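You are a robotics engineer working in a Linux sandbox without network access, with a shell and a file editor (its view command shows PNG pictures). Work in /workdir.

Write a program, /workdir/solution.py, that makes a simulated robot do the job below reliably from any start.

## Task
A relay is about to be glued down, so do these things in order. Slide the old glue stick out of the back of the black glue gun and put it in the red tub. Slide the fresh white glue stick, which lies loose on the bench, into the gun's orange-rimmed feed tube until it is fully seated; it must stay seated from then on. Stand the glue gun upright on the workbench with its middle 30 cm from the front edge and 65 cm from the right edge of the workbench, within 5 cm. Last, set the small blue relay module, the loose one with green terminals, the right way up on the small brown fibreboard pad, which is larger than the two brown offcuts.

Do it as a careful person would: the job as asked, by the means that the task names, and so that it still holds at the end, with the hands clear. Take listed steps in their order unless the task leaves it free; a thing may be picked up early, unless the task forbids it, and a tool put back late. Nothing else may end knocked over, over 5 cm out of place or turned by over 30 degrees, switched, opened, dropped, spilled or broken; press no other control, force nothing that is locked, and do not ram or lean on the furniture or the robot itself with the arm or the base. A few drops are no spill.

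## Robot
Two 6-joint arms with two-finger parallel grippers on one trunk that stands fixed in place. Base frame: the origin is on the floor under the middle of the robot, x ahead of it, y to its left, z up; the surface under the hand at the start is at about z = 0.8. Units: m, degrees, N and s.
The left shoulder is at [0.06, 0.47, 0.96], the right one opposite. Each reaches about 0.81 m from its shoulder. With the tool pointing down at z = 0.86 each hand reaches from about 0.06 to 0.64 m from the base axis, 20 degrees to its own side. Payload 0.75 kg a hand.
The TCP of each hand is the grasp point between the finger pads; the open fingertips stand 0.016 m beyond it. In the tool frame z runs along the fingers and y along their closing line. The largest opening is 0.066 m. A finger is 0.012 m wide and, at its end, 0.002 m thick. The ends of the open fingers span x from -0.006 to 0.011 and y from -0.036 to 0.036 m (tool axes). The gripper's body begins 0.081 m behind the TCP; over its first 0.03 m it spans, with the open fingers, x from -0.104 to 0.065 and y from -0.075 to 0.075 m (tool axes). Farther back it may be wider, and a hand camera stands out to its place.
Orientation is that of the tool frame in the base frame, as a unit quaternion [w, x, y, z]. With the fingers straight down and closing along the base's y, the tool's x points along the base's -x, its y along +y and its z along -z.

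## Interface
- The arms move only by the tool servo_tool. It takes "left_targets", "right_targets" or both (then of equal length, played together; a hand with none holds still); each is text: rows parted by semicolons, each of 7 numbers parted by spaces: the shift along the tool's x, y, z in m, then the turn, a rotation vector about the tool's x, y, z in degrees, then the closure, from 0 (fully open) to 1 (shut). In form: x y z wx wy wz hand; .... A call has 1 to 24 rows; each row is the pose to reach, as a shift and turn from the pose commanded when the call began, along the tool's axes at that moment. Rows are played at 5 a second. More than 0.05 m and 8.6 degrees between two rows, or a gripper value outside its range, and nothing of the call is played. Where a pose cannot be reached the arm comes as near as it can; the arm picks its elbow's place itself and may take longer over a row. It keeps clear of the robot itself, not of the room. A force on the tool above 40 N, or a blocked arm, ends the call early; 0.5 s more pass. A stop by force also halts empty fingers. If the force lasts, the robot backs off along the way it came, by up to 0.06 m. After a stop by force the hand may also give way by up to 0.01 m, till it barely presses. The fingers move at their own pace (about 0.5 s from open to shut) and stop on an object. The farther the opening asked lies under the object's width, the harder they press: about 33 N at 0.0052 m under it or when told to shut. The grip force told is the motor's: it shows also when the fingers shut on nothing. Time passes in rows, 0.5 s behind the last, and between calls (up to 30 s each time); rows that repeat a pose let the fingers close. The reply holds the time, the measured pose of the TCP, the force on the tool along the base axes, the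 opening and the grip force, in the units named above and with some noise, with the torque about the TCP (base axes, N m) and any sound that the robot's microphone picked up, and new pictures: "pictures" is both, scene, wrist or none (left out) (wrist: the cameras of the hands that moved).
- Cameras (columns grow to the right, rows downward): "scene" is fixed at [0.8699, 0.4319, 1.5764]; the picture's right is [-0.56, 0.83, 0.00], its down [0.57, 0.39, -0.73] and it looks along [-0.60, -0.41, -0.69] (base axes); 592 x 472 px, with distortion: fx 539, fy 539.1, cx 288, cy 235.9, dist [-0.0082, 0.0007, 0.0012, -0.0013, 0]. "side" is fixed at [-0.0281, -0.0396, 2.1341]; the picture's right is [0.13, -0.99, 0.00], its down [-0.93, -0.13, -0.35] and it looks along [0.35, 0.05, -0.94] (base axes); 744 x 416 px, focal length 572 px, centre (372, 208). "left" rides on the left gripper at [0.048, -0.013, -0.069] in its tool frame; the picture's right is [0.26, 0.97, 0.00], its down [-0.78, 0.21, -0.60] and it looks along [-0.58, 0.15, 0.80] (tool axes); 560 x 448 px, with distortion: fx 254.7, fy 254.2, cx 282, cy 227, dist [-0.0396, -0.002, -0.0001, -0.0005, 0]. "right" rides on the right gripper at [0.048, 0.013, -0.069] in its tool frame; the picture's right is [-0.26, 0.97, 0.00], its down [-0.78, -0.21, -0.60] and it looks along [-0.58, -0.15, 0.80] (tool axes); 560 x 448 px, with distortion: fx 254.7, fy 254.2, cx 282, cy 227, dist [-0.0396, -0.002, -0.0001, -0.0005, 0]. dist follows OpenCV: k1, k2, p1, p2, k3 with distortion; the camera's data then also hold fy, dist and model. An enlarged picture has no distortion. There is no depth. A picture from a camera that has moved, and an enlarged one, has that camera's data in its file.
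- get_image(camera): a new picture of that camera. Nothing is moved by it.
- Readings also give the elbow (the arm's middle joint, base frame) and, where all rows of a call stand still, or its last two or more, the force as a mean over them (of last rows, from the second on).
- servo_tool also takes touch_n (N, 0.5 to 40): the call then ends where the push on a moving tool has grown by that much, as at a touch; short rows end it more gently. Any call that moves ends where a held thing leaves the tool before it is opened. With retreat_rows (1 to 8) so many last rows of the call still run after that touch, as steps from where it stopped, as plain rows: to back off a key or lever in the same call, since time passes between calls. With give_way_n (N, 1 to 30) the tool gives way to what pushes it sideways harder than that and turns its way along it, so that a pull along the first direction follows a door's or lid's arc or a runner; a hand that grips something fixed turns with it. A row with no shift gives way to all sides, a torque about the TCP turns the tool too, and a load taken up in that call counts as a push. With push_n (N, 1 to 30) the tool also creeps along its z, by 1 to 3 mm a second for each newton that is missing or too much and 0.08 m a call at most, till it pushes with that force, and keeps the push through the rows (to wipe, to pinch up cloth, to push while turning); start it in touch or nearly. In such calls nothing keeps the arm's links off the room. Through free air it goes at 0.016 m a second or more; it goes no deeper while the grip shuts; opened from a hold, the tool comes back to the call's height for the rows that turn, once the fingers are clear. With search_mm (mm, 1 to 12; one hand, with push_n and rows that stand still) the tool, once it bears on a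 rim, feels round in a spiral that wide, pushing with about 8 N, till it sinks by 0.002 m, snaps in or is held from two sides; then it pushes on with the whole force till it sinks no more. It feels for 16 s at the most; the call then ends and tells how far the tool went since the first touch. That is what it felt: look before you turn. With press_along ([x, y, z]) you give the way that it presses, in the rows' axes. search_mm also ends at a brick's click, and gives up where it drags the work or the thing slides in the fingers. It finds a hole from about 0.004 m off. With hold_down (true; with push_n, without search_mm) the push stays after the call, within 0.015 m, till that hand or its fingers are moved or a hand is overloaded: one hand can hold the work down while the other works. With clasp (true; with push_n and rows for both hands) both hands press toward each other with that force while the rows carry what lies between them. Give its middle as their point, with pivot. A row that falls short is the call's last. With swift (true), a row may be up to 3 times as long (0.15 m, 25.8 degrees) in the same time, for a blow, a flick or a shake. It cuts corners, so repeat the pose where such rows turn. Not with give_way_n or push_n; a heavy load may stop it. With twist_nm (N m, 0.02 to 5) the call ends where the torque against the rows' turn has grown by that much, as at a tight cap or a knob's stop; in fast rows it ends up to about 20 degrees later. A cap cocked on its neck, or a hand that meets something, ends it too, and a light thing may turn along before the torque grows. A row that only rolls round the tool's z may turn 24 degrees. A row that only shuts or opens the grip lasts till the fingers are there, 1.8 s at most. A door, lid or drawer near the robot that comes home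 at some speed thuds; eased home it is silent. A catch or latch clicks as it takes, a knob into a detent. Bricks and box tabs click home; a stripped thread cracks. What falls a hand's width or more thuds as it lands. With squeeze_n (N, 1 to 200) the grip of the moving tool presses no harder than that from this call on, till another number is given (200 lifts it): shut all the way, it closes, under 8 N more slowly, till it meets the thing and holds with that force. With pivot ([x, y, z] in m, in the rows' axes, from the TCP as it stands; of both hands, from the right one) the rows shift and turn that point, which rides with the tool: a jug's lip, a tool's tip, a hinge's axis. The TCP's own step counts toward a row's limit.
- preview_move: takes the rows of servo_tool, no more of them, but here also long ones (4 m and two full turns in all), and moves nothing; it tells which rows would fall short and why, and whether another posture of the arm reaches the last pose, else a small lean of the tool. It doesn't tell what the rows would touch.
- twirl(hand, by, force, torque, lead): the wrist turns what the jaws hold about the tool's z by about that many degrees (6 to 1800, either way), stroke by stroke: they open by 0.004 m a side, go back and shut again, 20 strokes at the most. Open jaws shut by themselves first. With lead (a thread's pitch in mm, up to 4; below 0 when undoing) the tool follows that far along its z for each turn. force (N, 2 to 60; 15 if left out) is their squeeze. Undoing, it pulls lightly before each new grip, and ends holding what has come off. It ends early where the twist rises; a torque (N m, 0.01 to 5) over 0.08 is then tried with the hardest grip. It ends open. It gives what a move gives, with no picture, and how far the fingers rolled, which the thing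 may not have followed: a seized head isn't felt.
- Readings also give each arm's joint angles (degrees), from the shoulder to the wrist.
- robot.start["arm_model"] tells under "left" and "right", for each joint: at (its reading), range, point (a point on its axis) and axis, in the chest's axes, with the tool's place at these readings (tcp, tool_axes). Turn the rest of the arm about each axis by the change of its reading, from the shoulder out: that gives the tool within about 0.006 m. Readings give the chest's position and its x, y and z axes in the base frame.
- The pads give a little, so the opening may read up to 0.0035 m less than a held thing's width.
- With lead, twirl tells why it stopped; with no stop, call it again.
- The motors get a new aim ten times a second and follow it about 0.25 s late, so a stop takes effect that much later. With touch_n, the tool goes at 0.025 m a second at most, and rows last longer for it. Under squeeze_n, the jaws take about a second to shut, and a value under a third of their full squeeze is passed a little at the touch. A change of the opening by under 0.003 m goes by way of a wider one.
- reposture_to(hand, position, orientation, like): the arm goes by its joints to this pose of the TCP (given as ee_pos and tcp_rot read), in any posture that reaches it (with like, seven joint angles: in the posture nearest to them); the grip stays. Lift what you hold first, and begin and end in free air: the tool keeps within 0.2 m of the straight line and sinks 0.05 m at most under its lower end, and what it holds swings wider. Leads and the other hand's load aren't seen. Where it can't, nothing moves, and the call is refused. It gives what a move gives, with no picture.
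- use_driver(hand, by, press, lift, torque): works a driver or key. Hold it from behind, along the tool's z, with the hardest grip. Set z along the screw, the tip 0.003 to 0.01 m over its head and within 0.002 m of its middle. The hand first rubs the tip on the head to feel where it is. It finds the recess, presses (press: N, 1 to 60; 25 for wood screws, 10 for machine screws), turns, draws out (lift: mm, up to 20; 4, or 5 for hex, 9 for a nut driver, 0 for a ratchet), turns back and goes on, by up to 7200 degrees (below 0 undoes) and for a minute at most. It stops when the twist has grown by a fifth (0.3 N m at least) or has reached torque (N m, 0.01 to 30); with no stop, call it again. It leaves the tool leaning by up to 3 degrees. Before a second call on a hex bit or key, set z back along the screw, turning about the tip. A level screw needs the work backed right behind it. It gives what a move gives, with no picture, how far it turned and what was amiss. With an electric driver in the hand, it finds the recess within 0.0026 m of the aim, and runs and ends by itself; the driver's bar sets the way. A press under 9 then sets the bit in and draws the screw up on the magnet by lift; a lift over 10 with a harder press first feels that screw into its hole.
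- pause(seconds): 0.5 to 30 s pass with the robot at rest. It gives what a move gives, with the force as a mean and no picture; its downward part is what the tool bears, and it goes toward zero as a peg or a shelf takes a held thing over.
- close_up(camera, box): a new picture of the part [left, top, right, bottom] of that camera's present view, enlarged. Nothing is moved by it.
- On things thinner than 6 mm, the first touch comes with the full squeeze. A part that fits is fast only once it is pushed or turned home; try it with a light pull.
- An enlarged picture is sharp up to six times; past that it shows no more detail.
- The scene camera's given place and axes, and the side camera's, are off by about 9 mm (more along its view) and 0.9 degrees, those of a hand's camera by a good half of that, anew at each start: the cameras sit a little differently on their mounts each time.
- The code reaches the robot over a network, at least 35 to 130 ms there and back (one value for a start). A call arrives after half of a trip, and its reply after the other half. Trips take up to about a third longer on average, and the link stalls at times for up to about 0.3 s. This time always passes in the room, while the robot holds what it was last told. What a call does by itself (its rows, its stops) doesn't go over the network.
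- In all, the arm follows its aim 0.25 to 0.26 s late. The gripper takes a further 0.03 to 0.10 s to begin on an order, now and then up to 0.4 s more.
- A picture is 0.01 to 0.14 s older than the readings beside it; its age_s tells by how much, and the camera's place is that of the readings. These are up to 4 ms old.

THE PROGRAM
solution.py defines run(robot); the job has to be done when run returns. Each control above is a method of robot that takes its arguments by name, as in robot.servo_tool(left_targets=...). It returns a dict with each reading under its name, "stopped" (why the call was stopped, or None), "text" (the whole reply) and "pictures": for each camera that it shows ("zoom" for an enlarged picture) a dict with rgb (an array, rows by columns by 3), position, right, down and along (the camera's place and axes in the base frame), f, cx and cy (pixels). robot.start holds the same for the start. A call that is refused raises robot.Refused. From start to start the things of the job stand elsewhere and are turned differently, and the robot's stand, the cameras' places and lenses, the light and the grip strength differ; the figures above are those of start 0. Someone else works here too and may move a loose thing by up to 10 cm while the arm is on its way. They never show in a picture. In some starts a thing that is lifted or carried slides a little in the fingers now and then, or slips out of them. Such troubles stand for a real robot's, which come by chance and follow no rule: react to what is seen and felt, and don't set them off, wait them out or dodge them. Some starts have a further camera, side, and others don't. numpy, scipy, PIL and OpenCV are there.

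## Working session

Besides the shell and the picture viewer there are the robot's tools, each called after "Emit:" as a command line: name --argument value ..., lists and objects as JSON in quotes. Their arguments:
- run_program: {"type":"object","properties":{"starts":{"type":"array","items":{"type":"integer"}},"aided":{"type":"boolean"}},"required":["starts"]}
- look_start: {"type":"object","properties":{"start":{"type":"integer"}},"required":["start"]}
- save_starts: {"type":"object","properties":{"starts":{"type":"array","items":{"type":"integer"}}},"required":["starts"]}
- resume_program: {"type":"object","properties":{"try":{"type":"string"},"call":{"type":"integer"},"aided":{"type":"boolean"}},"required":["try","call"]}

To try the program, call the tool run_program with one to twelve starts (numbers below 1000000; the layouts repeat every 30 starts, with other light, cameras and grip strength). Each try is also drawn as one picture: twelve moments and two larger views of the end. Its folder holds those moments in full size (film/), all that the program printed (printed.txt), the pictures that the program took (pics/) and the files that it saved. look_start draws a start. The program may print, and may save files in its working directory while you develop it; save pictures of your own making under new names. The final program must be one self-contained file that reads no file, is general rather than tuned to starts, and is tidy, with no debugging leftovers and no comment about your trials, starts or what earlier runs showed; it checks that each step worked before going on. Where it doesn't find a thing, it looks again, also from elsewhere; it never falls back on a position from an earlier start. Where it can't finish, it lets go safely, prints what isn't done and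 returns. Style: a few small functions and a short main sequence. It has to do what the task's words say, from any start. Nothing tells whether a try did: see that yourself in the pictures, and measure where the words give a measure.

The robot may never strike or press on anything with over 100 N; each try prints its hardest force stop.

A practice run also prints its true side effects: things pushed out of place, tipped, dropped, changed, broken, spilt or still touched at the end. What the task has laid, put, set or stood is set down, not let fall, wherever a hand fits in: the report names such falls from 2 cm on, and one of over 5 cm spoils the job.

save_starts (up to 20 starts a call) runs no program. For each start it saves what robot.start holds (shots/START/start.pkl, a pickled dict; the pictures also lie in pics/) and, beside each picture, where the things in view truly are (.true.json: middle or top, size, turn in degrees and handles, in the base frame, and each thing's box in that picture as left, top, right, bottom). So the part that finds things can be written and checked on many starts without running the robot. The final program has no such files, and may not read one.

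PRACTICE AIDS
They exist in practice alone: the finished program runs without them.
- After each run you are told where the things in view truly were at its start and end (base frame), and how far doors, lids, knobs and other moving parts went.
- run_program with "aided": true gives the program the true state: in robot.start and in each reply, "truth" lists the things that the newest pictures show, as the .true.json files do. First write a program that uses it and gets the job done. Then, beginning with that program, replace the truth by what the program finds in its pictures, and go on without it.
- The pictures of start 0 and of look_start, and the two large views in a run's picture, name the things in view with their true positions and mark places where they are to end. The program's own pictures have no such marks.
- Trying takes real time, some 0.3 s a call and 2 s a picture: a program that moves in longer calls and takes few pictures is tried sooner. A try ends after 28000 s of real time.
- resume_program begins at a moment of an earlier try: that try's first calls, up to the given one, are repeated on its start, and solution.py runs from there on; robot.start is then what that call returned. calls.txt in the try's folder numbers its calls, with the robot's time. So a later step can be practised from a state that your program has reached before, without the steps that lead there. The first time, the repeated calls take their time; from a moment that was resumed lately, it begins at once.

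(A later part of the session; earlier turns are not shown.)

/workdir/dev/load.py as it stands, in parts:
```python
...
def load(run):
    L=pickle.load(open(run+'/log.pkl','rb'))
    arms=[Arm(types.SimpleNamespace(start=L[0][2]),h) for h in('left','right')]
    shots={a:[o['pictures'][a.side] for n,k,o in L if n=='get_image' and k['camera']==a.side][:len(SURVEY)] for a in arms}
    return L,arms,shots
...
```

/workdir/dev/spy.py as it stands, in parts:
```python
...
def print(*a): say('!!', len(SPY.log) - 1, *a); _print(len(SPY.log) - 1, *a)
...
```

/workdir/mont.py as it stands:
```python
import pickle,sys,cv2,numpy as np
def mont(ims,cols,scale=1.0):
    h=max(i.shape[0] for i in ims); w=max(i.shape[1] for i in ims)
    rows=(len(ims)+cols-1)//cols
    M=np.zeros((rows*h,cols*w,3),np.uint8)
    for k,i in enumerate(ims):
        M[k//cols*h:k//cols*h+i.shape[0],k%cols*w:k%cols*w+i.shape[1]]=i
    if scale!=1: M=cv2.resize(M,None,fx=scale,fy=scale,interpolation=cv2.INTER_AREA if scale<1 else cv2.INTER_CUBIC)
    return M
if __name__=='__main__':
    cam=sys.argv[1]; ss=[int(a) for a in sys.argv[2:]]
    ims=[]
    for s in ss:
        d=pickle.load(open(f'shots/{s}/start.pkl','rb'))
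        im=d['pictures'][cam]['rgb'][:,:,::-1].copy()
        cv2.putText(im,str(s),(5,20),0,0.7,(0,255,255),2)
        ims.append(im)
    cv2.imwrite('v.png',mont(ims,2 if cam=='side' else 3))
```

```bash
cd /workdir && cat src/c_things.py src/d_sight.py
```

```text
# ---------------------------------------------------------------- things

def near_hue(hue, middle, width):
    return ramp(abs((hue - middle + 180) % 360 - 180), width, 0.6 * width)


def red(hue, saturation, value):
    return near_hue(hue, 2, 16) * ramp(saturation, 0.15, 0.3) * ramp(value, 0.12, 0.2)


def orange(hue, saturation, value):
    return near_hue(hue, 17, 8) * ramp(saturation * value, 0.12, 0.3) * ramp(saturation, 0.35, 0.5)


def brown(hue, saturation, value):
    return near_hue(hue, 32, 17) * ramp(saturation, 0.2, 0.3) * ramp(saturation, 0.75, 0.65) * ramp(value, 0.2, 0.3)


def blue(hue, saturation, value):
    return near_hue(hue, 180, 100) * ramp(saturation, 0.15, 0.35) * ramp(saturation * value, 0.06, 0.12)


def ivory(hue, saturation, value):
    plain = ndimage.minimum_filter((saturation < 0.3) & (value > 0.35), 5)
    return near_hue(hue, 45, 60) * ramp(saturation, 0.01, 0.11) * plain


def black(hue, saturation, value):
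    return ramp(value, 0.55, 0.25) * ramp(saturation * value, 0.14, 0.07)


def dark(hue, saturation, value):
    return ramp(value, 0.85, 0.4)


def white(hue, saturation, value):
    return ramp(value, 0.62, 0.78) * ramp(saturation, 0.2, 0.1)


def pale(hue, saturation, value):
    return ramp(value, 0.25, 0.35) * ramp(saturation, 0.4, 0.3)


def block(length, width, height):
    ticks = [np.linspace(-size / 2, size / 2, int(size / 0.01) + 2) for size in (length, width, height)]
    return xyz(*np.meshgrid(*ticks)).reshape(-1, 3) + [0, 0, height / 2]


def rod(pose, stations, radii):
    """Points on a round body along the pose's x axis."""
    along = np.union1d(stations, np.arange(stations[0], stations[-1], 0.01))[:, None]
    radius, angle = np.interp(along, stations, radii), np.linspace(0, 2 * np.pi, 16, endpoint=False)
    return posed(pose, xyz(along, radius * np.cos(angle), radius * np.sin(angle)).reshape(-1, 3))


def grid(middle, cells, step):
    ticks = np.arange(-cells, cells + 1) * step
    return middle + xyz(*np.meshgrid(ticks, ticks), 0)


def silhouette(shape, parts):
    mask = np.zeros(shape, np.uint8)
    for corners in parts:
        cv2.fillConvexPoly(mask, cv2.convexHull(np.int32(16 * corners)), 1, shift=4)
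    return mask


class Thing:
    """A thing made of convex parts of one tint. Its frame stands on the bench under its middle."""

    def __init__(self, name, tint, parts, grain, grip=None, symmetry=180):
        self.name, self.tint, self.parts, self.grain, self.grip = name, tint, parts, grain, grip
        self.points, self.symmetry, self.pose = np.vstack(parts), symmetry, None
        self.height = self.points[:, 2].max()
        self.radius = norm(self.points[:, :2], axis=1).max()
        self.decoys, self.views = [], []

    def middle(self):
        return posed(self.pose, xyz(0, 0, self.height / 2))

    def distance(self, points):
        return cKDTree(posed(self.pose, self.points)).query(points, distance_upper_bound=0.1)[0]

    def turns(self):
        """The poses that cannot be told from the thing's own."""
        return every(self.pose, spin(z=np.arange(0, 360, self.symmetry)))

    def outline(self, eye, yaw, cells, step):
        """The cells round the thing's middle that it covers when seen from there."""
        bundles = [posed(shift(z=-self.height / 2) @ spin(z=yaw), part) - eye for part in self.parts]
        corners = [(eye[:2] - rays[:, :2] * eye[2] / np.minimum(rays[:, 2:], -0.01)) / step + cells for rays in bundles]
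        return np.float32(silhouette((2 * cells + 1,) * 2, corners))

    def match(self, views, near, reach, step, yaws):
        """The score and pose of the best fit of the thing's outline to its tint in the views."""
        cells, slack = int((self.radius + 0.6 * self.height + 0.01) / step), int(reach / step) + 1
        middle = xyz(near[0], near[1], BENCH + self.height / 2)
        floor, rim = grid(middle, cells + slack, step), np.ones((2 * round(1.5 * self.grain / step) + 1,) * 2)
        fit, shown = np.zeros((2, len(yaws), 2 * slack + 1, 2 * slack + 1))
        apart = np.all([decoy.distance(floor) > 0.012 for decoy in self.decoys], 0)
        for view in views:
            seen = np.float32(view.sees(floor))
            tinted = seen * apart * view.sample(floor, self.tint)
            for k, yaw in enumerate(yaws if seen[cells:-cells, cells:-cells].any() else []):
                inside = self.outline(place(view.camera) - middle, yaw, cells, step)
                around = cv2.dilate(inside, rim) - inside
                fit[k] += cv2.matchTemplate(tinted, inside / inside.sum() - around / around.sum(), cv2.TM_CCORR)
                shown[k] += cv2.matchTemplate(seen, inside / inside.sum(), cv2.TM_CCORR)
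        scores = fit / (shown + 0.1 * len(views))
        k, row, column = np.unravel_index(scores.argmax(), scores.shape)
        return scores.max(), shift(*floor[cells + row, cells + column, :2], BENCH) @ spin(z=yaws[k])

    def spot(self, views, centres, reach):
        """Look for the thing round these centres, first coarsely and then finely: its score and pose."""
        yaws = np.arange(0, self.symmetry, 200 * self.grain / self.radius)
        score, pose = max((self.match(views, near, reach, self.grain, yaws) for near in centres), key=lambda fit: fit[0])
        for share in (0.5, 0.2):
            around = bearing(pose[:, 0]) + share * yaws[1] * np.linspace(-2, 2, 9)
            score, pose = self.match(views, place(pose), 5 * share * self.grain, share * self.grain, around)
        return score, pose

    def refine(self, views):
        """Fit a tall, dark thing's place, turn and sideways lean to these views and the earlier ones."""
        def moved(x):
            return self.pose @ shift(*x[:2] / 1000, self.height / 2) @ spin(x[2], 0, x[3]) @ shift(z=-self.height / 2)

        def contrast(view, pose):
            layer, band = view.layer(dark), np.ones((7, 7))
            mask = silhouette(layer.shape, [view.pixels(posed(pose, part)) for part in self.parts])
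            return cv2.mean(layer, mask - cv2.erode(mask, band))[0] - cv2.mean(layer, cv2.dilate(mask, band) - mask)[0]

        self.views += views
        self.pose = moved(minimize(
            lambda x: (x[2] / 100) ** 2 - sum(contrast(view, moved(x)) for view in self.views), np.zeros(4),
            method="Nelder-Mead", options={"initial_simplex": 5 * np.eye(5, 4) - 1, "xatol": 0.1, "fatol": 1e-3}).x)


class Grip:
    """The ways to pinch a thing about a pose's x axis, each with a cost for how far it departs from square."""

    def __init__(self, axis, rolls, leans, depth, width, opening):
        self.width, self.opening = width, opening
        self.poses = every(axis, spin(x=rolls), spin(y=180 - np.array(leans)), spin(z=(0, 180)), shift(-0.0025, 0, -depth))
        self.costs = np.array([(roll / max(rolls)) ** 2 + (lean / 40) ** 2 for roll in rolls for lean in leans for _ in "ab"])


STICK_LENGTH, STICK_RADIUS, SEAT_DEPTH = 0.1, 0.0035, 0.062
TIP = shift(STICK_LENGTH / 2, 0, STICK_RADIUS)  # a stick's leading end
MOUTH = shift(-0.0105, 0, 0.1135) @ spin(y=52)  # x runs into the gun's feed tube
ROUND = np.arange(-180, 180, 15)


def make_gun():
    barrel = rod(MOUTH, [0.002, 0.005, 0.01, 0.025, 0.062, 0.073, 0.092], [0.01, 0.014, 0.016, 0.0173, 0.022, 0.021, 0.013])
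    nose = rod(MOUTH, [0.092, 0.122], [0.013, 0.0055])
    handle = rod(MOUTH @ shift(0.043) @ spin(y=89), [0, 0.106], [0.014, 0.014])
    grip = Grip(MOUTH @ shift(0.05), range(-20, 21, 10), (-10, 0, 10, 20), -0.006, 0.039, FULL_OPENING)
    return Thing("glue gun", black, [barrel, nose, handle], 0.005, grip, symmetry=360)


def make_stick(name, depth):
    grip = Grip(TIP @ shift(-0.08), range(-10, 11, 5), range(-40, 51, 10), depth, 2 * STICK_RADIUS, 0.024)
    return Thing(name, ivory, [rod(TIP, [-STICK_LENGTH, 0], [STICK_RADIUS] * 2)], 0.002, grip)


def make_relay():
    grip = Grip(shift(z=0.011), range(-10, 11, 5), range(0, 41, 10), 0.011, 0.015, 0.042)
    return Thing("relay", blue, [block(0.042, 0.03, 0.002), block(0.019, 0.015, 0.017)], 0.0025, grip)


def make_tub():
    solid = block(0.11, 0.09, 0.04)
    return Thing("tub", red, [solid[np.any(abs(solid - (0, 0, 0.04)) > (0.054, 0.044, 0.039), 1)]], 0.005)


def make_pad():
    return Thing("pad", brown, [block(0.08, 0.06, 0.006)], 0.004)


# ---------------------------------------------------------------- sighting along the feed tube

FINE, BLUR, RIM_RADIUS, RIM_DEPTH = 0.0002, 0.0015, 0.0097, 0.003


def sheet(frame, along, across, slope=0.0):
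    """Points on the frame's x-y plane; the rows run along x, sheared by slope."""
    x, y = np.meshgrid(along, across)
    return posed(frame, xyz(x, y + slope * x, 0))


def ring_gauge(view, frame):
    """Where the orange rim's lip lies on the frame's x-y plane: x, y and no slope."""
    ticks = np.arange(-0.022, 0.022, FINE)
    labels, count = ndimage.label(ndimage.binary_opening(view.sample(sheet(frame, ticks, ticks), orange) > 0.5, iterations=3))
    for label in sorted(range(1, count + 1), key=lambda label: -np.sum(labels == label)):
        y, x = ticks[np.argwhere(labels == label)].T
        if abs(np.ptp(y) - 2 * RIM_RADIUS) < 0.002:
            eye = posed(inv(frame), place(view.camera))
            return x.max() + RIM_RADIUS * (eye[0] - x.max()) / eye[2] - RIM_DEPTH, (y.min() + y.max()) / 2, 0
    raise Trouble("the feed tube's rim is not in sight")


def end_gauge(view, frame, behind, ahead):
    """Where a stick that runs along the frame's x axis ends on its x-y plane: x, y and slope."""
    across, radius = np.arange(-0.024, 0.024, FINE), round(STICK_RADIUS / FINE)

    def edges(along, slope):
        change = ndimage.gaussian_filter(view.sample(sheet(frame, along, across, slope)), (1.5, 2, 0), order=(1, 0, 0))
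        strength = ndimage.maximum_filter1d(np.tanh(norm(change, axis=2) / 0.04), 3, axis=0)
        return np.sqrt(strength[2 * radius:] * strength[:-2 * radius])

    slopes = np.arange(-0.3, 0.3, 0.006)
    scores = np.array([edges(np.arange(-behind, 0, 0.001), slope).mean(1) for slope in slopes])
    k, row = np.unravel_index(scores.argmax(), scores.shape)
    along = np.arange(-behind, ahead, 0.0005)
    end = along[np.cumsum(np.minimum(edges(along, slopes[k])[row] / scores.max(), 1) - 0.55).argmax()]
    say("      gauge", round(scores.max(), 2), np.array([end, across[row + radius], slopes[k] * 0.0573]) * 1000)
    return end - BLUR, across[row + radius], slopes[k]


def sighted(views, axis, gauge, *limits):
    """A pose corrected by what a gauge reads in views from different sides of its x axis."""
    for _ in range(2):
        turns = spin(x=[bearing(posed(inv(axis), place(view.camera))[1:]) - 90 for view in views])
        read = np.array([gauge(view, axis @ turn, *limits) for view, turn in zip(views, turns)])
        (y, y_slope), (z, z_slope) = np.linalg.lstsq(turns[:, 1:3, 1], read[:, 1:], rcond=None)[0]
        axis = axis @ shift(read[:, 0].min(), y, z) @ spin(*np.degrees([0, -z_slope, y_slope]))
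    return axis
```

```bash
cd /workdir && cat src/e_job.py
```

```text
# ---------------------------------------------------------------- planning

MIDDLE = np.array([0.42, 0.02, BENCH])  # both hands work well here
CORD = xyz(np.arange(-0.18, -0.07, 0.01), 0, 0.005)  # in the gun's frame
LIFT = 0.03
Way = namedtuple("Way", "cost arm start grasp goal low")


def vantages(arm, axis, slants, distances):
    """Hand poses that look at a pose from all round its x axis and slantwise along it, with their strain."""
    hands = every(axis, spin(x=ROUND), spin(y=180 - np.array(slants)), spin(z=ROUND[::2]), inv(arm.sight(distances)))
    costs = arm.strain(hands) + 15 * norm(place(hands - axis), axis=1)
    return hands[np.isfinite(costs)], costs[np.isfinite(costs)]


class Scene:
    """The arms, what lies where, and the easiest ways among it."""

    def __init__(self, robot):
        self.arms = left, right = Arm(robot, "left"), Arm(robot, "right")
        left.other, right.other = right, left
        self.gun, self.relay, self.tub, self.pad = make_gun(), make_relay(), make_tub(), make_pad()
        self.old, self.fresh = make_stick("old stick", 0.009), make_stick("fresh stick", 0.013)
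        self.things = [self.gun, self.tub, self.fresh, self.relay, self.pad]
        self.goal = self.top = self.depth = None

    def add_clutter(self, ground):
        """Whatever else stands on the bench is to be kept clear of, and not to be mistaken for a thing of the job."""
        clutter = Thing("clutter", None, [ground + (0, 0, height) for height in (0.005, 0.022, 0.04)], None)
        clutter.pose = np.eye(4)
        self.things.append(clutter)
        self.relay.decoys = self.pad.decoys = [clutter]
        self.old.decoys, self.fresh.decoys = [clutter, self.fresh], [clutter, self.tub]

    def gap(self, points, *ignored):
        """How near each set of points comes to anything on the bench but the ignored things."""
        rest = [posed(thing.pose, thing.points) for thing in self.things if thing not in ignored]
        return cKDTree(np.vstack(rest)).query(points, distance_upper_bound=0.06)[0].min(-1)

    def effort(self, arm, hands, opening, *ignored):
        """The strain of hand poses and of getting there, with a charge for coming near anything."""
        cost = arm.strain(hands) + (arm.strain(shift(z=0.05) @ hands) + arm.strain(hands @ shift(z=-0.1))) / 2
        points = posed(hands[np.isfinite(cost)], hand_points(opening))
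        room = np.minimum(self.gap(points, *ignored), points[:, 20:, 2].min(1) - BENCH)
        cost[np.isfinite(cost)] += np.where(room > 0.008, 3 * ramp(room, 0.025, 0.008), np.inf)
        return cost

    def table(self, arm, thing, starts, goals, base):
        """The cost of taking a thing up and putting it down, by grasp, start and goal."""
        grip = thing.grip
        up = self.effort(arm, starts @ grip.poses[:, None], grip.opening, thing) + grip.costs[:, None]
        return up[..., None] + self.effort(arm, goals @ grip.poses[:, None], grip.opening, thing, base)[:, None]

    def plan(self, thing, starts, goals, costs=0.0, base=None):
        """The easiest way for a thing from a start to a goal, low over the bench where that is free."""
        ways = []
        for arm in self.arms:
            table = self.table(arm, thing, starts, goals, base) + costs
            best = np.unravel_index(np.argsort(table, None)[:200], table.shape)
            grasp, start, goal = thing.grip.poses[best[0]], starts[best[1]], goals[best[2]]
            path = shift(z=LIFT) @ [between(start @ grasp, goal @ grasp, share) for share in np.linspace(0, 1, 12)]
            extra = self.effort(arm, path, thing.grip.width, thing, base).mean(0)
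            low = (extra < 6) & (self.gap(posed(path @ inv(grasp), thing.points[::5]), thing, base).min(0) > 0.007)
            ways += map(Way, table[best] + np.where(low, extra, 6), itertools.repeat(arm), start, grasp, goal, low)
        return min(ways, key=lambda way: way.cost)

    def easiest(self, arm, goals, costs=0.0):
        """The goal to which the arm can best bring its load."""
        costs = costs + self.effort(arm, goals @ inv(arm.held), arm.load.grip.opening, arm.load)
        if not np.isfinite(costs.min()):
            raise Trouble(f"there is no place in reach for the {arm.load.name}")
        return goals[costs.argmin()]

    def footprint(self, poses):
        """Points on the bench under the gun and its cord at these poses."""
        return posed(poses, np.vstack([self.gun.points[::8] * (1, 1, 0), CORD]))

    def stick_in_way(self, poses):
        return self.fresh.distance(self.footprint(poses)).min(-1) < 0.05

    def work_places(self):
        """Poses for the gun, away from its final place, where both hands can get at it, with their costs."""
        places = self.top[(norm(self.top - MIDDLE, axis=1) < 0.12) & (norm(self.top - self.goal, axis=1) > 0.075)]
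        poses = every(shift(*places.T), spin(z=(165, 180)))
        room = self.gap(self.footprint(poses), self.gun, self.fresh)
        costs = (norm(place(poses) - MIDDLE, axis=1) / 0.06) ** 2 + 5 * ramp(room, 0.04, 0.015) + self.stick_in_way(poses)
        return poses, np.where(room > 0.015, costs, np.inf)

    def free_places(self, thing):
        """Poses for a thing on bare bench, clear of the gun's cord and near both hands, with their costs."""
        poses = every(shift(*self.top[norm(self.top - MIDDLE, axis=1) < 0.3][::3].T), spin(z=ROUND[::2]))
        points = posed(poses, thing.points[::5])
        room = np.minimum(self.gap(points, thing), cKDTree(posed(self.gun.pose, CORD)).query(points)[0].min(1) - 0.03)
        room = np.minimum(room, points[..., 0].min(1) - self.top[:, 0].min())
        costs = (norm(place(poses) - MIDDLE + (0.08, 0, 0), axis=1) / 0.15) ** 2 + 6 * ramp(room, 0.06, 0.01)
        best = np.argsort(np.where(room > 0.02, costs, np.inf))[:150]
        return poses[best], costs[best]

    def stopovers(self, thing, goals, base=None):
        """Free places for a thing, with their costs and those of going on from there to a goal."""
        places, costs = self.free_places(thing)
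        return places, costs + np.min([self.table(arm, thing, places, goals, base) for arm in self.arms], (0, 1, 3))

    def tub_places(self):
        turns = spin(z=[way + skew for way in (0, 180) for skew in (-32, 32)])
        return every(self.tub.pose @ shift(z=0.019), turns, spin(y=13), spin(x=ROUND), shift(0.003, 0, -STICK_RADIUS))

    def seats(self, depth=SEAT_DEPTH, rolls=ROUND):
        return every(self.gun.pose @ MOUTH @ shift(depth), spin(x=rolls), inv(TIP))

    def watch_places(self, arm):
        """Two poses from which this arm sees the feed tube's mouth from different sides, past the other arm."""
        mouth, other = self.gun.pose @ MOUTH, cKDTree(arm.other.body(arm.other.q))
        hands, costs = vantages(arm, mouth, (20, 30, 40), (0.22, 0.28))
        eyes, q = place(hands @ arm.mount), arm.inverse(hands)
        screen = cKDTree(posed(arm.other.pose, hand_points(arm.other.width)))
        costs += 10 * ramp(screen.query(np.linspace(posed(mouth, xyz(-0.03, 0, 0)), eyes, 16)[4:])[0].min(0), 0.05, 0.02)
        costs += 10 * ramp(arm.body(q)[..., 2].min(1), OVERHEAD, OVERHEAD - 0.1)

        def crowding(start, end):
            way = np.linspace(start, end, 5)
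            room = other.query(arm.body(way.reshape(-1, 6)), distance_upper_bound=0.1)[0].min(1)
            return 20 * ramp(room.reshape(way.shape[:-1]).min(0), 0.09, 0.02) ** 2

        costs += crowding(q, q)
        best = np.argsort(costs)[:240:4]
        sides = unit(posed(inv(mouth), eyes[best])[:, 1:])
        pairs = costs[best] + (costs[best] + crowding(arm.q, q[best]) + norm(q[best] - arm.q, axis=1) / 500)[:, None]
        pairs += 8 * (sides @ sides.T) ** 4 + crowding(q[best], q[best, None]) + norm(q[best] - q[best, None], axis=2) / 200
        say("watch cost", pairs.min().round(1), "cos", (sides @ sides.T).flat[pairs.argmin()].round(2))
        return hands[best[list(np.unravel_index(pairs.argmin(), pairs.shape))]]


# ---------------------------------------------------------------- looking

# Hand places for looking over the bench: x, y (to the arm's own side), z, yaw (outward), lean.
SURVEY = [(0.27, 0.1, 1.1, -10, 0), (0.33, 0.12, 1.02, -100, 0), (0.47, 0.15, 1.04, -70, 20),
          (0.48, 0.06, 1.03, -25, 35), (0.35, 0.2, 0.99, 25, 25), (0.43, 0.22, 1.1, 5, 3), (0.27, 0.46, 1.12, 0, 0)]
TILES = list(itertools.product((0.3, 0.48, 0.66), np.arange(-0.45, 0.5, 0.18)))
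SURE, TALL = 0.3, 0.05


def visit(arm, x, y, z, yaw, lean):
    pose = shift(x, arm.sign * y, z) @ spin(z=arm.sign * yaw) @ spin(y=180 - lean)
    if norm(place(arm.pose - pose)) > 0.05:
        arm.travel(pose)
    return arm


def park(*arms):
    for arm in arms:
        visit(arm, *SURVEY[-1]).anchor()


def tour(arms):
    park(*arms)
    return {arm: [visit(arm, *stop).shoot() for stop in SURVEY] for arm in arms}


def bareness(views, points):
    """The share of the views in which these points show the bench's own white."""
    seen = np.array([view.sees(points) for view in views])
    return np.sum(seen * [view.sample(points, white) for view in views], 0) / (seen.sum(0) + 0.1)


def bench_corner(views):
    """The pose of the bench's front right corner, from the steepest rises to the bench's white."""
    def rise(frame, along, across):
        steps = ndimage.gaussian_filter1d(bareness(views, sheet(frame, along, across)).mean(0), 1.5, order=1)
        return steps.max(), frame @ shift(along[steps.argmax()])

    ahead, beside = np.arange(0.05, 0.45, 0.004), np.arange(-0.5, 0.5, 0.02)
    front = max((rise(shift(z=BENCH) @ spin(z=yaw), ahead, beside) for yaw in range(-15, 16)), key=lambda fit: fit[0])[1]
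    return rise(front @ spin(z=90), np.arange(-0.95, -0.45, 0.004), np.arange(-0.35, -0.01, 0.01))[1] @ spin(z=-90)


def nearer(scene, thing):
    return min(scene.arms, key=lambda arm: norm(arm.shoulder - place(thing.pose)))


def look(arm, point, slants=(35, 45, 55, 65, 80)):
    park(arm.other)
    hands, costs = vantages(arm, shift(*point) @ spin(y=90), slants, (0.3, 0.4, 0.55))
    high = posed(hands, arm.hull())[..., 2].min(1) > OVERHEAD - 0.01
    costs += 4 * hands[:, 2, 2] + norm(arm.inverse(hands) - arm.q, axis=1) / 200
    if high.any():
        arm.travel(hands[high][costs[high].argmin()])
    return arm.view(arm.shoot())


def find(scene, thing):
    """Look for a thing where it was last seen, then from the other side, then all over the bench."""
    for arm in (nearer(scene, thing), nearer(scene, thing).other, None):
        if arm:
            thing.views = [look(arm, thing.middle())]
            score, pose = thing.spot(thing.views, [thing.middle()], 0.13)
        else:
            thing.views = [eye.view(picture) for eye, shots in tour(scene.arms).items() for picture in shots]
            score, pose = thing.spot(thing.views, TILES, 0.1)
        if score > SURE:
            thing.pose = pose
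            note("find", thing, score)
            return
        say("not found", thing.name, score)
    raise Trouble(f"the {thing.name} is not in sight")


def confirm(arm, thing):
    """Is a thing still where it was, as seen from where the hand is? Its pose is refined."""
    before, view = thing.pose, arm.view(arm.shoot())
    score, pose = thing.spot([view], [place(before)], 0.02)
    if score < SURE / 2 or norm(place(pose - before)) > 0.015 + thing.height / 15:
        say("not confirmed", thing.name, score, place(pose - before) * 1000)
        return False
    if thing.height > TALL:
        thing.refine([view])
    else:
        thing.pose = pose
        thing.pose = min(thing.turns(), key=lambda turn: norm(turn - before))
    note("confirm", thing, score)
    return norm(angles(inv(before) @ thing.pose)) < 15


def face(arm, thing, hand):
    """Bring the hand, turned as in that pose, to where it has a close look at a thing."""
    arm.travel(shift(*thing.middle() - place(hand @ arm.sight(0.2))) @ hand)
    return arm


def watch_tube(scene, arm, whole=False):
    """Enlarged views of the feed tube from two sides. The gun's pose is corrected by its rim, and as a whole if asked."""
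    gun, close, wide = scene.gun, [], []
    for hand in scene.watch_places(arm):
        arm.travel(hand)
        close.append(arm.zoom(posed(gun.pose @ MOUTH, xyz(-0.028, 0, 0)), 0.11))
        wide.append(whole and arm.view(arm.shoot()))
    if whole:
        gun.refine(wide)
        note("refined", gun, 0)
    mouth = gun.pose @ MOUTH
    DUMP.append((close, mouth, arm.other.pose @ arm.other.held @ TIP if arm.other.load else None))
    gun.pose = shift(*place(sighted(close, mouth, ring_gauge) - mouth)) @ gun.pose
    note("rim", gun, 0)
    return close


def inspect_gun(scene):
    """Measure the gun's pose and how deep a stick is in its feed tube (zero for none), unless that was just done."""
    if scene.depth is not None:
        return
    find(scene, scene.gun)
    arm = nearer(scene, scene.gun)
    park(arm.other)
    views = watch_tube(scene, arm, whole=True)
    outward = scene.gun.pose @ MOUTH @ spin(z=180)
    rear = inv(outward) @ sighted(views, outward @ shift(STICK_LENGTH - SEAT_DEPTH), end_gauge, 0.028, 0.04)
    foot = rear @ shift(-place(rear)[0])
    say("rear", place(rear) * 1000, angles(rear), "foot", place(foot) * 1000)
    scene.depth = STICK_LENGTH - place(rear)[0] if norm(place(foot)) < 0.003 and norm(angles(rear)) < 8 else 0


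def gun_stands(scene, spot, within):
    """Whether the gun is seen upright near that spot."""
    if norm(place(scene.gun.pose) - spot) > within:
        find(scene, scene.gun)
        return False
    inspect_gun(scene)
    return norm(place(scene.gun.pose) - spot) < within and scene.gun.pose[2, 2] > np.cos(np.radians(3.5))


# ---------------------------------------------------------------- handling

def seize(thing, way, loose=True):
    """Close the fingers on a thing. One that lies flat on the bench is pinched from the bench up."""
    def check():
        if not confirm(arm, thing):
            raise Trouble(f"the {thing.name} is no longer where it was")

    if not np.isfinite(way.cost):
        raise Trouble(f"the {thing.name} is out of reach")
    arm, thing.pose = way.arm, way.start
    park(arm.other)
    face(arm, thing, thing.pose @ way.grasp)
    if loose:
        check()
    arm.fingers(thing.grip.opening)
    arm.glide(thing.pose @ way.grasp @ shift(z=-0.014 - thing.grip.width))
    if thing.height > TALL:
        check()
    hand = thing.pose @ way.grasp
    arm.creep(shift(z=-0.003 * (thing.middle()[2] < BENCH + 0.005)) @ hand)
    peek(place(arm.pose))
    arm.fingers(0)
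    arm.load, arm.held = thing, inv(arm.pose) @ thing.pose
    say("closed", thing.name, arm.side, round(way.cost, 1), way.low, arm.width, place(inv(hand) @ arm.pose) * 1000, arm.force)
    return arm


def release(arm):
    """Ease off, open the fingers a little at a time and draw the hand back."""
    opening, arm.load = arm.load.grip.opening if arm.load else arm.width, None
    arm.ease(arm.resting(arm.q))
    arm.fingers(min(arm.width + 0.008, opening))
    arm.fingers(opening)
    arm.glide(arm.pose @ shift(z=-0.06))
    arm.fingers(FULL_OPENING)


def put(arm, goal, low=False):
    end = goal @ inv(arm.held)
    if not low:
        arm.travel(shift(z=2 * LIFT) @ end)
    arm.glide(shift(z=LIFT) @ end)
    arm.creep(shift(z=-0.002) @ end)
    arm.load.pose = goal
    say("down", arm.width, place(arm.pose - end) * 1000)
    peek(place(arm.pose), 0.2)
    release(arm)


def lift(thing, way):
    arm = seize(thing, way)
    arm.glide(shift(z=LIFT) @ arm.pose, 0.03)
    return arm


def move(thing, way):
    put(lift(thing, way), way.goal, way.low)


def way_for(scene, thing, goals, base=None):
    """The way for a loose thing to a goal; if no one arm can well do that, it is first moved part of the way."""
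    find(scene, thing)
    way = scene.plan(thing, thing.turns(), goals, 0, base)
    if way.cost > 10:
        first = scene.plan(thing, thing.turns(), *scene.stopovers(thing, goals, base))
        say("direct", way.cost, "stopover", first.cost)
        if first.cost + 9 < way.cost:
            move(thing, first)
            find(scene, thing)
            return scene.plan(thing, thing.turns(), goals, 0, base)
    return way


def thread(scene, arm, roll):
    """Line the held stick up with the feed tube by the other hand's camera and put its tip in."""
    def hand(depth):
        return scene.seats(depth, roll)[0] @ inv(arm.held)

    arm.travel(hand(-0.03))
    for _ in range(5):
        arm.glide(hand(-0.022), 0.02)
        views, tip = watch_tube(scene, arm.other), arm.pose @ arm.held @ TIP
        error = inv(tip) @ sighted(views, tip, end_gauge, 0.045, 0.012)
        arm.held = arm.held @ TIP @ error @ inv(TIP)
        say("tip fix", place(error) * 1000, angles(error))
        if norm(place(error)) < 0.004:
            arm.creep(hand(0.008), 0.002, place(arm.held @ TIP))
            watch_tube(scene, arm.other)
            say("   entered", place(inv(scene.gun.pose @ MOUTH) @ arm.pose @ arm.held @ TIP) * 1000)
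            if norm(place((arm.pose - hand(0.008)) @ arm.held @ TIP)) < 0.004:
                return
    raise Trouble("the fresh stick does not find the feed tube")


def slide(arm, length):
    """Move the held stick along its own axis."""
    arm.glide(arm.pose @ arm.held @ shift(length) @ inv(arm.held), 0.02)


def let_go(scene):
    """set down whatever is still held and bring both hands clear"""
    for arm in sorted(scene.arms, key=lambda arm: arm.closure):
        arm.anchor()
        if arm.load:
            arm.load.pose = arm.pose @ arm.held
        if arm.holding() and arm.load is scene.gun:
            put(arm, shift(*place(arm.load.pose)[:2], BENCH) @ spin(z=bearing(arm.load.pose[:, 0])), low=True)
        elif arm.holding():
            slide(arm, -0.07 * (scene.gun.distance(place(arm.load.pose @ TIP)) < 0.03))
            put(arm, scene.easiest(arm, *scene.free_places(arm.load)))
        elif arm.closure or place(arm.pose)[2] < OVERHEAD - 0.05:
            release(arm)
        park(arm)
    return True


# ---------------------------------------------------------------- the steps
# Each step looks first: it returns True if it sees its work done, and otherwise takes it further.

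def survey(scene):
    """find the bench and the things on it"""
    shots = tour(scene.arms)
    say(calibrate(scene.arms, shots))
    views = [arm.view(picture) for arm in scene.arms for picture in shots[arm]]
    corner = bench_corner(views)
    top = sheet(corner, np.arange(0.02, 0.6, 0.01), np.arange(0.02, 1.2, 0.01))
    taken = top[ndimage.binary_opening(bareness(views, top) < 0.3, np.ones((2, 2)))]
    for thing in scene.things:
        score, thing.pose = thing.spot(views, TILES, 0.1)
        note("survey", thing, score)
        if score < SURE:
            find(scene, thing)
        taken = taken[cKDTree(posed(thing.pose, thing.points)[:, :2]).query(taken[:, :2])[0] > 0.025 + thing.height / 3]
    scene.add_clutter(taken)
    scene.goal, scene.top = posed(corner, xyz(0.3, 0.65, 0)), top[::2, ::2].reshape(-1, 3)
    return True


def side_seats(scene):
    """Poses of a seated stick that a hand holds from the side, leaving the view from above free."""
    return scene.seats(rolls=ROUND[abs(abs(ROUND) - 80) < 45])


def fetch_gun(scene):
    """bring the glue gun within reach of both hands"""
    gun, fresh = scene.gun, scene.fresh
    if gun_stands(scene, MIDDLE, 0.13) and gun.pose[0, 0] < -0.8:
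        return True
    way = scene.plan(gun, gun.turns(), *scene.work_places(), fresh)
    if scene.stick_in_way(way.goal):
        gun.pose = way.goal
        places, gun.pose = scene.stopovers(fresh, side_seats(scene)), way.start
        find(scene, fresh)
        move(fresh, scene.plan(fresh, fresh.turns(), *places))
    move(gun, way)
    return False


def stick_in_tub(scene):
    find(scene, scene.tub)
    floor = sheet(scene.tub.pose @ shift(z=0.005), np.arange(-0.05, 0.05, 0.001), np.arange(-0.04, 0.04, 0.001))
    share = look(nearer(scene, scene.tub), scene.tub.middle(), (85, 90)).sample(floor, pale).mean()
    say("in tub", share)
    return share > 0.02


def discard_old(scene):
    """slide the old stick out of the gun and put it in the tub"""
    old, tub = scene.old, scene.tub
    inspect_gun(scene)
    if scene.depth:
        arm = seize(old, scene.plan(old, scene.seats(scene.depth), scene.tub_places()), loose=False)
        slide(arm, -scene.depth - 0.013)
    elif old.pose is None:
        raise Trouble("no stick is seen in the gun")
    elif stick_in_tub(scene):
        return True
    else:
        arm = lift(old, way_for(scene, old, scene.tub_places()))
    for _ in range(3):
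        if confirm(face(arm, tub, scene.easiest(arm, scene.tub_places()) @ inv(arm.held)), tub):
            break
        find(scene, tub)
        park(arm.other)
    put(arm, scene.easiest(arm, scene.tub_places()))
    return False


def feed_fresh(scene):
    """slide the fresh stick into the feed tube until it is seated"""
    fresh = scene.fresh
    inspect_gun(scene)
    if scene.depth > SEAT_DEPTH - 0.003:
        return True
    if scene.depth:
        arm = seize(fresh, scene.plan(fresh, scene.seats(scene.depth), scene.seats()), loose=False)
    else:
        way = way_for(scene, fresh, side_seats(scene))
        arm = lift(fresh, way)
        thread(scene, arm, angles(inv(scene.gun.pose @ MOUTH) @ way.goal)[0])
    slide(arm, SEAT_DEPTH - place(inv(scene.gun.pose @ MOUTH) @ arm.pose @ arm.held @ TIP)[0])
    note("slid", scene.gun, 0)
    release(arm)
    return False


def stand_gun(scene):
    """stand the glue gun at its place with the fresh stick still seated"""
    gun = scene.gun
    if gun_stands(scene, scene.goal, 0.025):
        scene.fresh.pose = scene.seats()[0]
        return feed_fresh(scene)
    move(gun, scene.plan(gun, gun.turns(), every(shift(*scene.goal), spin(z=(150, 165, 180))), 0, scene.fresh))
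    return False


def set_relay(scene):
    """set the relay on the pad"""
    relay, pad = scene.relay, scene.pad
    find(scene, pad)
    if norm(place(relay.pose - pad.pose)) < 0.1:
        find(scene, relay)
        say("on pad", place(inv(pad.pose) @ relay.pose) * 1000)
        if norm(place(relay.pose - pad.pose)) < 0.012:
            return True
    move(relay, way_for(scene, relay, every(pad.pose @ shift(z=pad.height), spin(z=ROUND)), pad))
    return False


def attempt(robot, scene, step):
    """What a step returns, or None after a mishap."""
    try:
        return step(scene)
    except (Trouble, robot.Refused) as trouble:
        print(f"While trying to {step.__doc__}: {trouble}")
        return None


def achieve(robot, scene, step):
    """Repeat a step until it is seen to be done, letting go after every mishap."""
    for _ in range(8):
        done = attempt(robot, scene, step)
        if done:
            return True
        scene.depth = None
        if done is None and not any(attempt(robot, scene, let_go) for _ in range(3)):
            break
    return False


def run(robot):
    scene = Scene(robot)
    steps = [survey, fetch_gun, discard_old, feed_fresh, stand_gun, set_relay, stand_gun]
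    while steps and achieve(robot, scene, steps[0]):
        steps.pop(0)
    achieve(robot, scene, let_go)
    for step in dict.fromkeys(steps):
        print("Not done:", step.__doc__)
```

```bash
cd /workdir && ls runs | tail -12; cat mp.py; ls runs/022*16* runs/022*16*/film; cat dev/spy.py
```

```text
021_start12
021_start13
021_start14
021_start8
022_start10
022_start11
022_start12
022_start13
022_start14
022_start15
022_start16
022_start8
import sys,cv2,glob,os
from mont import mont
# mp.py run cols scale patterns...
a=sys.argv[1].split(':'); run=glob.glob(f'runs/{int(a[0]):03d}_start'+(a[1] if len(a)>1 else '*'))[0]; cols=int(sys.argv[2]); sc=float(sys.argv[3])
fs=[]
for p in sys.argv[4:]: fs+=sorted(glob.glob(f'{run}/{p}.png' if '/' in p else f'{run}/pics/{p}.png'))
ims=[]
for f in fs:
    im=cv2.imread(f); cv2.putText(im,os.path.basename(f)[:-4],(5,20),0,0.7,(0,255,255),2); ims.append(im)
cv2.imwrite('v.png',mont(ims,cols,sc)); print(len(ims))
runs/022_start16:
calls.txt
dump.pkl
film
film.png
log.pkl
pics
printed.txt
say.txt
settle.pkl
solution.py

runs/022_start16/film:
00_0s.png
01_27s.png
02_70s.png
03_99s.png
04_132s.png
05_165s.png
06_204s.png
07_256s.png
08_321s.png
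09_426s.png
10_534s.png
11_658s.png

import pickle as _pk, traceback as _tb
DUMP = []; LOG = []
class Spy:
    def __init__(s, robot):
        s._r = robot; s.log = [('start', {}, robot.start)]; s.start = robot.start; s.Refused = robot.Refused
    def __getattr__(s, name):
        def f(**k):
            o = getattr(s._r, name)(**k); s.log.append((name, k, o)); return o
        return f
    def save(s):
        _pk.dump(LOG, open('settle.pkl', 'wb'))
        _pk.dump(s.log, open('log.pkl', 'wb'))
        _pk.dump([([dict(v.__dict__, layers={}, rgb=np.float16(v.rgb)) for v in d[0]], *d[1:]) for d in DUMP], open('dump.pkl', 'wb'))
np.set_printoptions(suppress=True, linewidth=200, precision=1)
_NAMES = {'glue gun': 'glue gun', 'fresh stick': 'hot glue stick', 'old stick': 'hot glue stick', 'relay': 'relay module', 'tub': 'spent cell tub', 'pad': 'fibreboard mounting pad'}
def note(what, thing, score):
    T = [t for t in SPY.log[-1][2].get('truth', []) if t['name'] == _NAMES[thing.name]]
    out = f'[{len(SPY.log) - 1}] {what} {thing.name} {score:.2f} at {place(thing.pose) * 1000} {bearing(thing.pose[:, 0]):.1f} lean {np.degrees(np.arcsin(thing.pose[2, 1])):.1f}'
    if T:
        t = min(T, key=lambda t: norm(t['centre'] - place(thing.pose)))
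        out += f" err {(posed(thing.pose, xyz(0, 0, min(thing.height / 2, 0.06))) - t['centre']) * 1000} {(bearing(thing.pose[:, 0]) - t['yaw'] + 45) % 90 - 45:.1f} tilt {t['tilt']}"
    say(out)
    if thing.name == 'glue gun' and what in ('refined', 'confirm') and T: LOG.append(([dict(v.__dict__, layers={}, rgb=np.float16(v.rgb)) for v in thing.views], thing.pose, t, what))
_F = open('say.txt', 'w'); _print = print
def say(*a): _print(*a, file=_F, flush=True)
def print(*a): say('!!', len(SPY.log) - 1, *a); _print(len(SPY.log) - 1, *a)
PEEK = True
def peek(point, span=0.14):
    if not PEEK: return
    p = SPY.start['pictures']['scene']; v = View(p, camera_pose(p), np.eye(4), 255, 0); size = np.array(v.rgb.shape[1::-1])
    half = size / 2 * np.clip(span / norm(point - place(v.camera)) * v.focal[1] / size[1], 0.17, 0.95)
    m = np.clip(v.pixels(point), half, size - half)
    SPY.close_up(camera='scene', box=[int(x) for x in np.r_[m - half, m + half]])
_run = run
def run(robot):
    global SPY
    SPY = Spy(robot)
    for c in ('left', 'right', 'scene'):
        if c not in SPY.start['pictures']: SPY.start['pictures'][c] = robot.get_image(camera=c)['pictures'][c]
    try: _run(SPY)
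    except Exception: print(_tb.format_exc()[-600:])
    finally: SPY.save()
```

View /workdir/runs/022_start16/film.png

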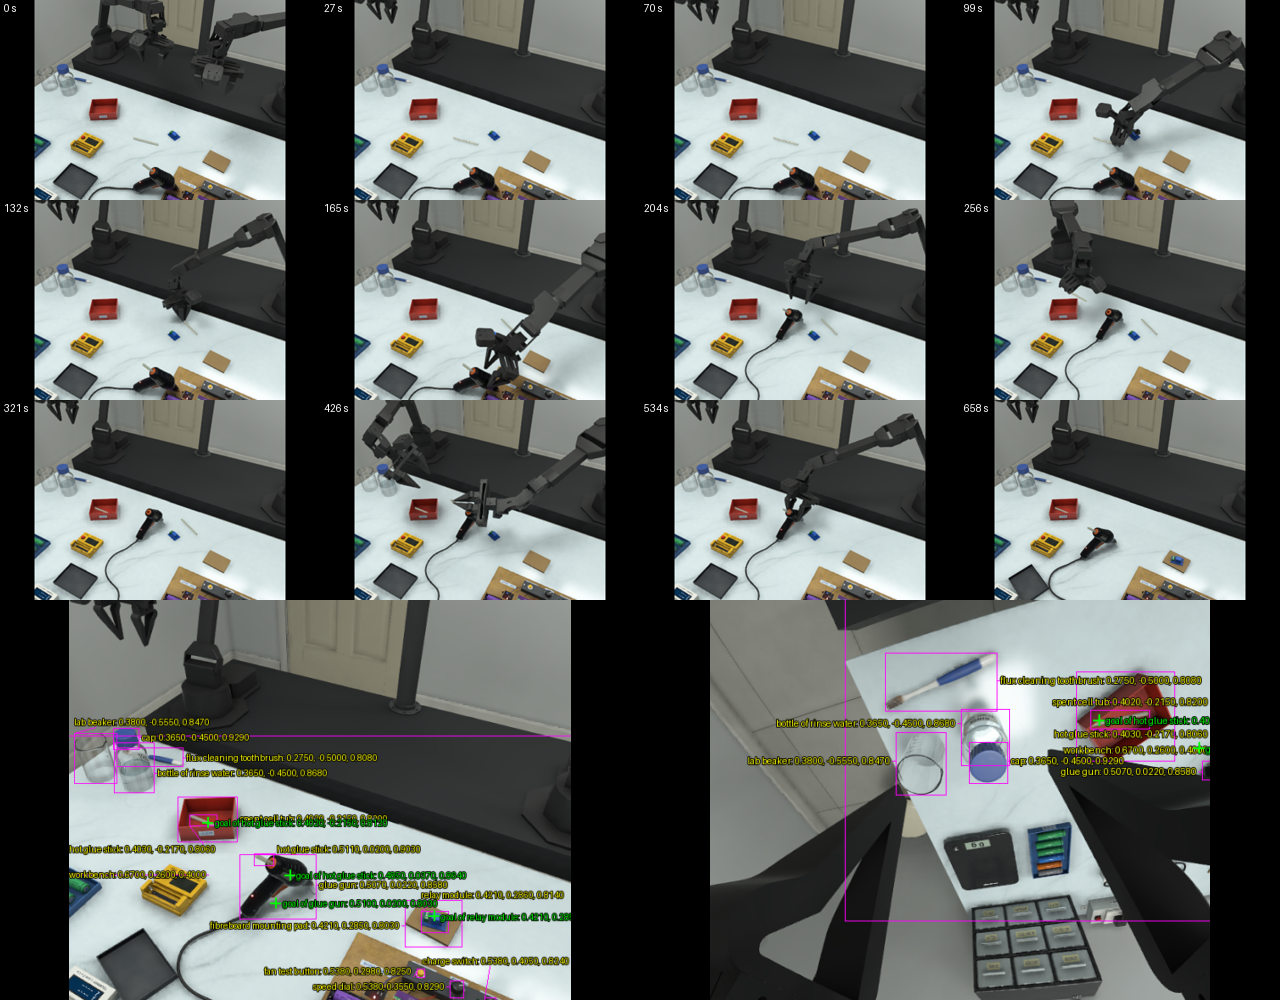

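```bash
cd /workdir && grep -h -E '^[0-9]+$' runs/02[12]_*/say.txt | tr '\n' ' '; echo; grep -c entered runs/022_*/say.txt; grep -h 'rear\|on pad\|in tub' runs/022_*/say.txt | head -60
```

```text
712 697 663 585 671 674 708 701 
runs/022_start10/say.txt:1
runs/022_start11/say.txt:1
runs/022_start12/say.txt:1
runs/022_start13/say.txt:2
runs/022_start14/say.txt:1
runs/022_start15/say.txt:3
runs/022_start16/say.txt:1
runs/022_start8/say.txt:1
rear [37.  -0.2 -1. ] [-0.   0.5  0.5] foot [ 0.  -0.5 -0.7]
rear [ 58.8 -27.  -17. ] [  2.1   3.  -16.9] foot [  2.6 -10.  -13.6]
in tub 0.100677796
rear [36.   0.5 -1.3] [0.  1.2 1.4] foot [ 0.  -0.3 -0.6]
rear [36.  -0.3 -1.2] [0.  1.8 0.1] foot [ 0.  -0.4 -0. ]
on pad [-2.3  0.5  0. ]
rear [37.5 -0.8 -1. ] [ 0.   0.1 -1.1] foot [ 0.  -0.1 -1. ]
rear [37.5 -0.6 -0.9] [ 0.   0.5 -0.7] foot [ 0.  -0.1 -0.5]
rear [ 51.7 -19.5 -34.4] [ 1.   1.6 -7.9] foot [  0.5 -12.4 -32.9]
in tub 0.08995976
rear [38.  -0.4 -1.4] [-0.   0.3  0.1] foot [ 0.  -0.5 -1.2]
rear [37.5 -0.1 -1. ] [-0.  -0.  -0.7] foot [ 0.   0.3 -1. ]
on pad [ 0.9 -1.   0. ]
rear [37.5  0.2 -0.8] [-0.  -0.3  0.3] foot [ 0.  0. -1.]
rear [37.  -0.1 -0.3] [-0.  -0.8  0.2] foot [ 0.  -0.2 -0.8]
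rear [ 11.  -20.4  27.8] [-0.3 15.6 22.9] foot [  1.3 -24.6  30.7]
in tub 0.11996025
rear [37.   0.8 -0.6] [ 0.  -0.9  0.8] foot [ 0.   0.3 -1.3]
rear [38.   0.1 -0.2] [ 0.  -1.4  0.4] foot [ 0.  -0.2 -1.1]
on pad [0.6 0.  0. ]
rear [37.5 -0.1 -0.6] [ 0.  -0.3  0.3] foot [ 0.  -0.2 -0.8]
rear [38.  -0.8 -0.7] [ 0.  -0.2 -1.1] foot [ 0.  -0.1 -0.8]
rear [  2.1 -18.9   4.7] [ -0.5 -22.1  -3.5] foot [  0.2 -18.7   3.9]
in tub 0.10701056
rear [37.5  0.1 -1.1] [-0.   0.5  0.5] foot [ 0.  -0.2 -0.8]
rear [37.5 -0.3 -1.1] [-0. -0.  0.] foot [ 0.  -0.3 -1.1]
on pad [-0.5  0.1  0. ]
rear [37.5  0.5 -0.8] [-0.  -0.7  0.8] foot [ 0.  -0.1 -1.3]
rear [37.5  0.3 -0.5] [-0.  -1.   0.5] foot [ 0.   0.  -1.2]
rear [ 23.5 -15.9  15.9] [ -1.1 -24.9   9.6] foot [  2.5 -19.8   6.1]
in tub 0.11671274
rear [37.5  0.5 -1.1] [-0.  -0.1  1.4] foot [ 0.  -0.4 -1.2]
rear [37.5  0.5 -1. ] [ 0.  -0.2  0.7] foot [ 0.   0.  -1.1]
on pad [-0.1 -3.3  0. ]
rear [37.5  0.5 -0.4] [ 0.  -1.6  1. ] foot [ 0.  -0.2 -1.4]
rear [37.5  0.  -0.9] [ 0.   0.4 -0.7] foot [ 0.   0.5 -0.7]
rear [ 46.4 -26.  -24.2] [ -1.2  19.  -22.1] foot [ 5.9 -8.7 -9.6]
in tub 0.13166068
rear [37.  -0.3 -1.4] [-0.   0.3 -1. ] foot [ 0.   0.3 -1.2]
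rear [38.  -0.2 -1.4] [-0.   1.8  0.2] foot [ 0.  -0.3 -0.1]
on pad [-0.6 -2.6  0. ]
rear [37.  -0.  -1.2] [ 0.  -0.  -0.4] foot [ 0.   0.3 -1.2]
rear [38.   0.  -1.4] [-0.   0.9  0.5] foot [ 0.  -0.3 -0.8]
rear [ 33.7 -25.6 -23.7] [ -0.2  21.8 -19.2] foot [  4.2 -14.8 -11.4]
in tub 0.09736652
rear [ 51.2 -24.7 -18.6] [ -0.4  16.  -17.2] foot [ 4.2 -9.7 -4.8]
rear [38.   0.1 -1.5] [-0.   2.1 -0.1] foot [ 0.   0.2 -0.2]
rear [37.5 -0.7 -1.6] [-0.   0.8 -0.7] foot [ 0.  -0.2 -1. ]
on pad [1.9 0.8 0. ]
rear [37.5 -1.6 -1.6] [-0.  -0.1 -2.2] foot [ 0.  -0.2 -1.7]
rear [38.   0.3 -1. ] [0.  0.3 0.8] foot [ 0.  -0.3 -0.8]
rear [ 28.6 -20.9 -30.6] [-2.2 40.7 -4.6] foot [  7.  -18.5 -12. ]
in tub 0.10104057
rear [37.  -0.1 -1.1] [0.  0.3 0.1] foot [ 0.  -0.2 -0.8]
rear [37.  -0.7 -1.3] [ 0.   1.3 -0.8] foot [ 0.  -0.2 -0.5]
on pad [-1.7 -2.5  0. ]
rear [37.5 -0.4 -1. ] [-0.  -0.3 -0.1] foot [ 0.  -0.3 -1.2]
```

```bash
cd /workdir && cat > dev/t_by.py <<'EOF'
import pickle,glob,sys,numpy as np
for r in sorted(sum([glob.glob(f'runs/{p}*/log.pkl') for p in sys.argv[1:]],[])):
    log=pickle.load(open(r,'rb')); first={}; last={}; when={}
    for i,(n,k,o) in enumerate(log):
        T=o.get('truth',[]) or []
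        names=[t['name'] for t in T]
        for t in T:
            if names.count(t['name'])>1 or 'centre' not in t: continue
            first.setdefault(t['name'],t)
            if t['name'] in last and np.linalg.norm(np.subtract(last[t['name']]['centre'],t['centre']))>0.002: when.setdefault(t['name'],[]).append(i)
            last[t['name']]=t
    out=[]
    for n in first:
        d=np.subtract(last[n]['centre'],first[n]['centre'])*1000; a=last[n].get('yaw',0)-first[n].get('yaw',0)
        if (np.linalg.norm(d)>2 or abs(a)>2) and n not in('hot glue stick','relay module'): out.append(f"{n} {d.round()} {a:.0f} (yaw {last[n].get('yaw',0):.0f}) {when.get(n,[])[-3:]}")
    print(r.split('/')[1],len(log),out)
EOF
python dev/t_by.py 018 019 020 021 022
```

```text
018_start1 535 ['glue gun [-105. -132.   -2.] 54 (yaw 167) [335, 336, 337]', 'glue gun trigger [-105. -133.   -1.] 0 (yaw 0) [177, 346]']
018_start2 383 ['glue gun [-106. -134.   -2.] 50 (yaw 163) [236, 237, 238]', 'glue gun trigger [-106. -134.   -1.] 0 (yaw 0) [236, 237, 238]']
018_start29 482 ['glue gun [-108. -126.   -1.] 52 (yaw 165) [362, 363, 364]', 'glue gun trigger [-108. -129.    0.] 0 (yaw 0) [268, 316, 378]', 'glue gun cord [ 50. -17.   2.] 0 (yaw 0) [270, 381]']
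018_start6 417 ['glue gun [-106. -127.   -2.] 54 (yaw 167) [274, 275, 279]', 'glue gun trigger [-106. -128.   -1.] 0 (yaw 0) [274, 275, 279]']
019_start29 1 []
020_start29 21 []
021_start10 23 []
021_start11 23 []
021_start12 23 []
021_start13 23 []
021_start14 23 []
021_start8 23 []
022_start10 354 ['glue gun [-107. -132.   -2.] 39 (yaw 152) [271, 272, 273]', 'glue gun trigger [-106. -133.   -1.] 0 (yaw 0) [271, 272, 273]']
022_start11 311 ['glue gun [-110. -129.   -2.] 42 (yaw 155) [227, 228, 229]', 'glue gun trigger [-110. -130.   -1.] 0 (yaw 0) [227, 228, 229]']
022_start12 316 ['glue gun [-109. -138.   -2.] 54 (yaw 167) [235, 236, 237]', 'glue gun trigger [-109. -139.   -1.] 0 (yaw 0) [235, 236, 237]']
022_start13 347 ['glue gun [-110. -136.   -2.] 32 (yaw 145) [260, 261, 266]', 'glue gun trigger [-110. -136.   -1.] 0 (yaw 0) [260, 261, 266]']
022_start14 347 ['glue gun [-108. -134.   -2.] 37 (yaw 150) [266, 267, 268]', 'glue gun trigger [-108. -135.   -1.] 0 (yaw 0) [266, 267, 268]', 'glue stick tray [ 19. -11.   0.] -26 (yaw -116) [267]']
022_start15 370 ['glue gun [-108. -132.   -2.] 37 (yaw 150) [287, 288, 289]', 'glue gun trigger [-108. -132.   -1.] 0 (yaw 0) [287, 288, 289]']
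022_start16 379 ['glue gun [-112. -129.   -2.] 34 (yaw 147) [302, 303, 307]', 'glue gun trigger [-112. -129.   -1.] 0 (yaw 0) [302, 303, 307]']
022_start8 360 ['glue gun [-105. -133.   -2.] 36 (yaw 149) [277, 280, 282]', 'glue gun trigger [-104. -134.   -1.] 0 (yaw 0) [105, 135, 291]']
```

```bash
cd /workdir && python mp.py 22:16 3 0.9 'film/00*' 'film/10*' 'film/11*'
```

```text
3
```

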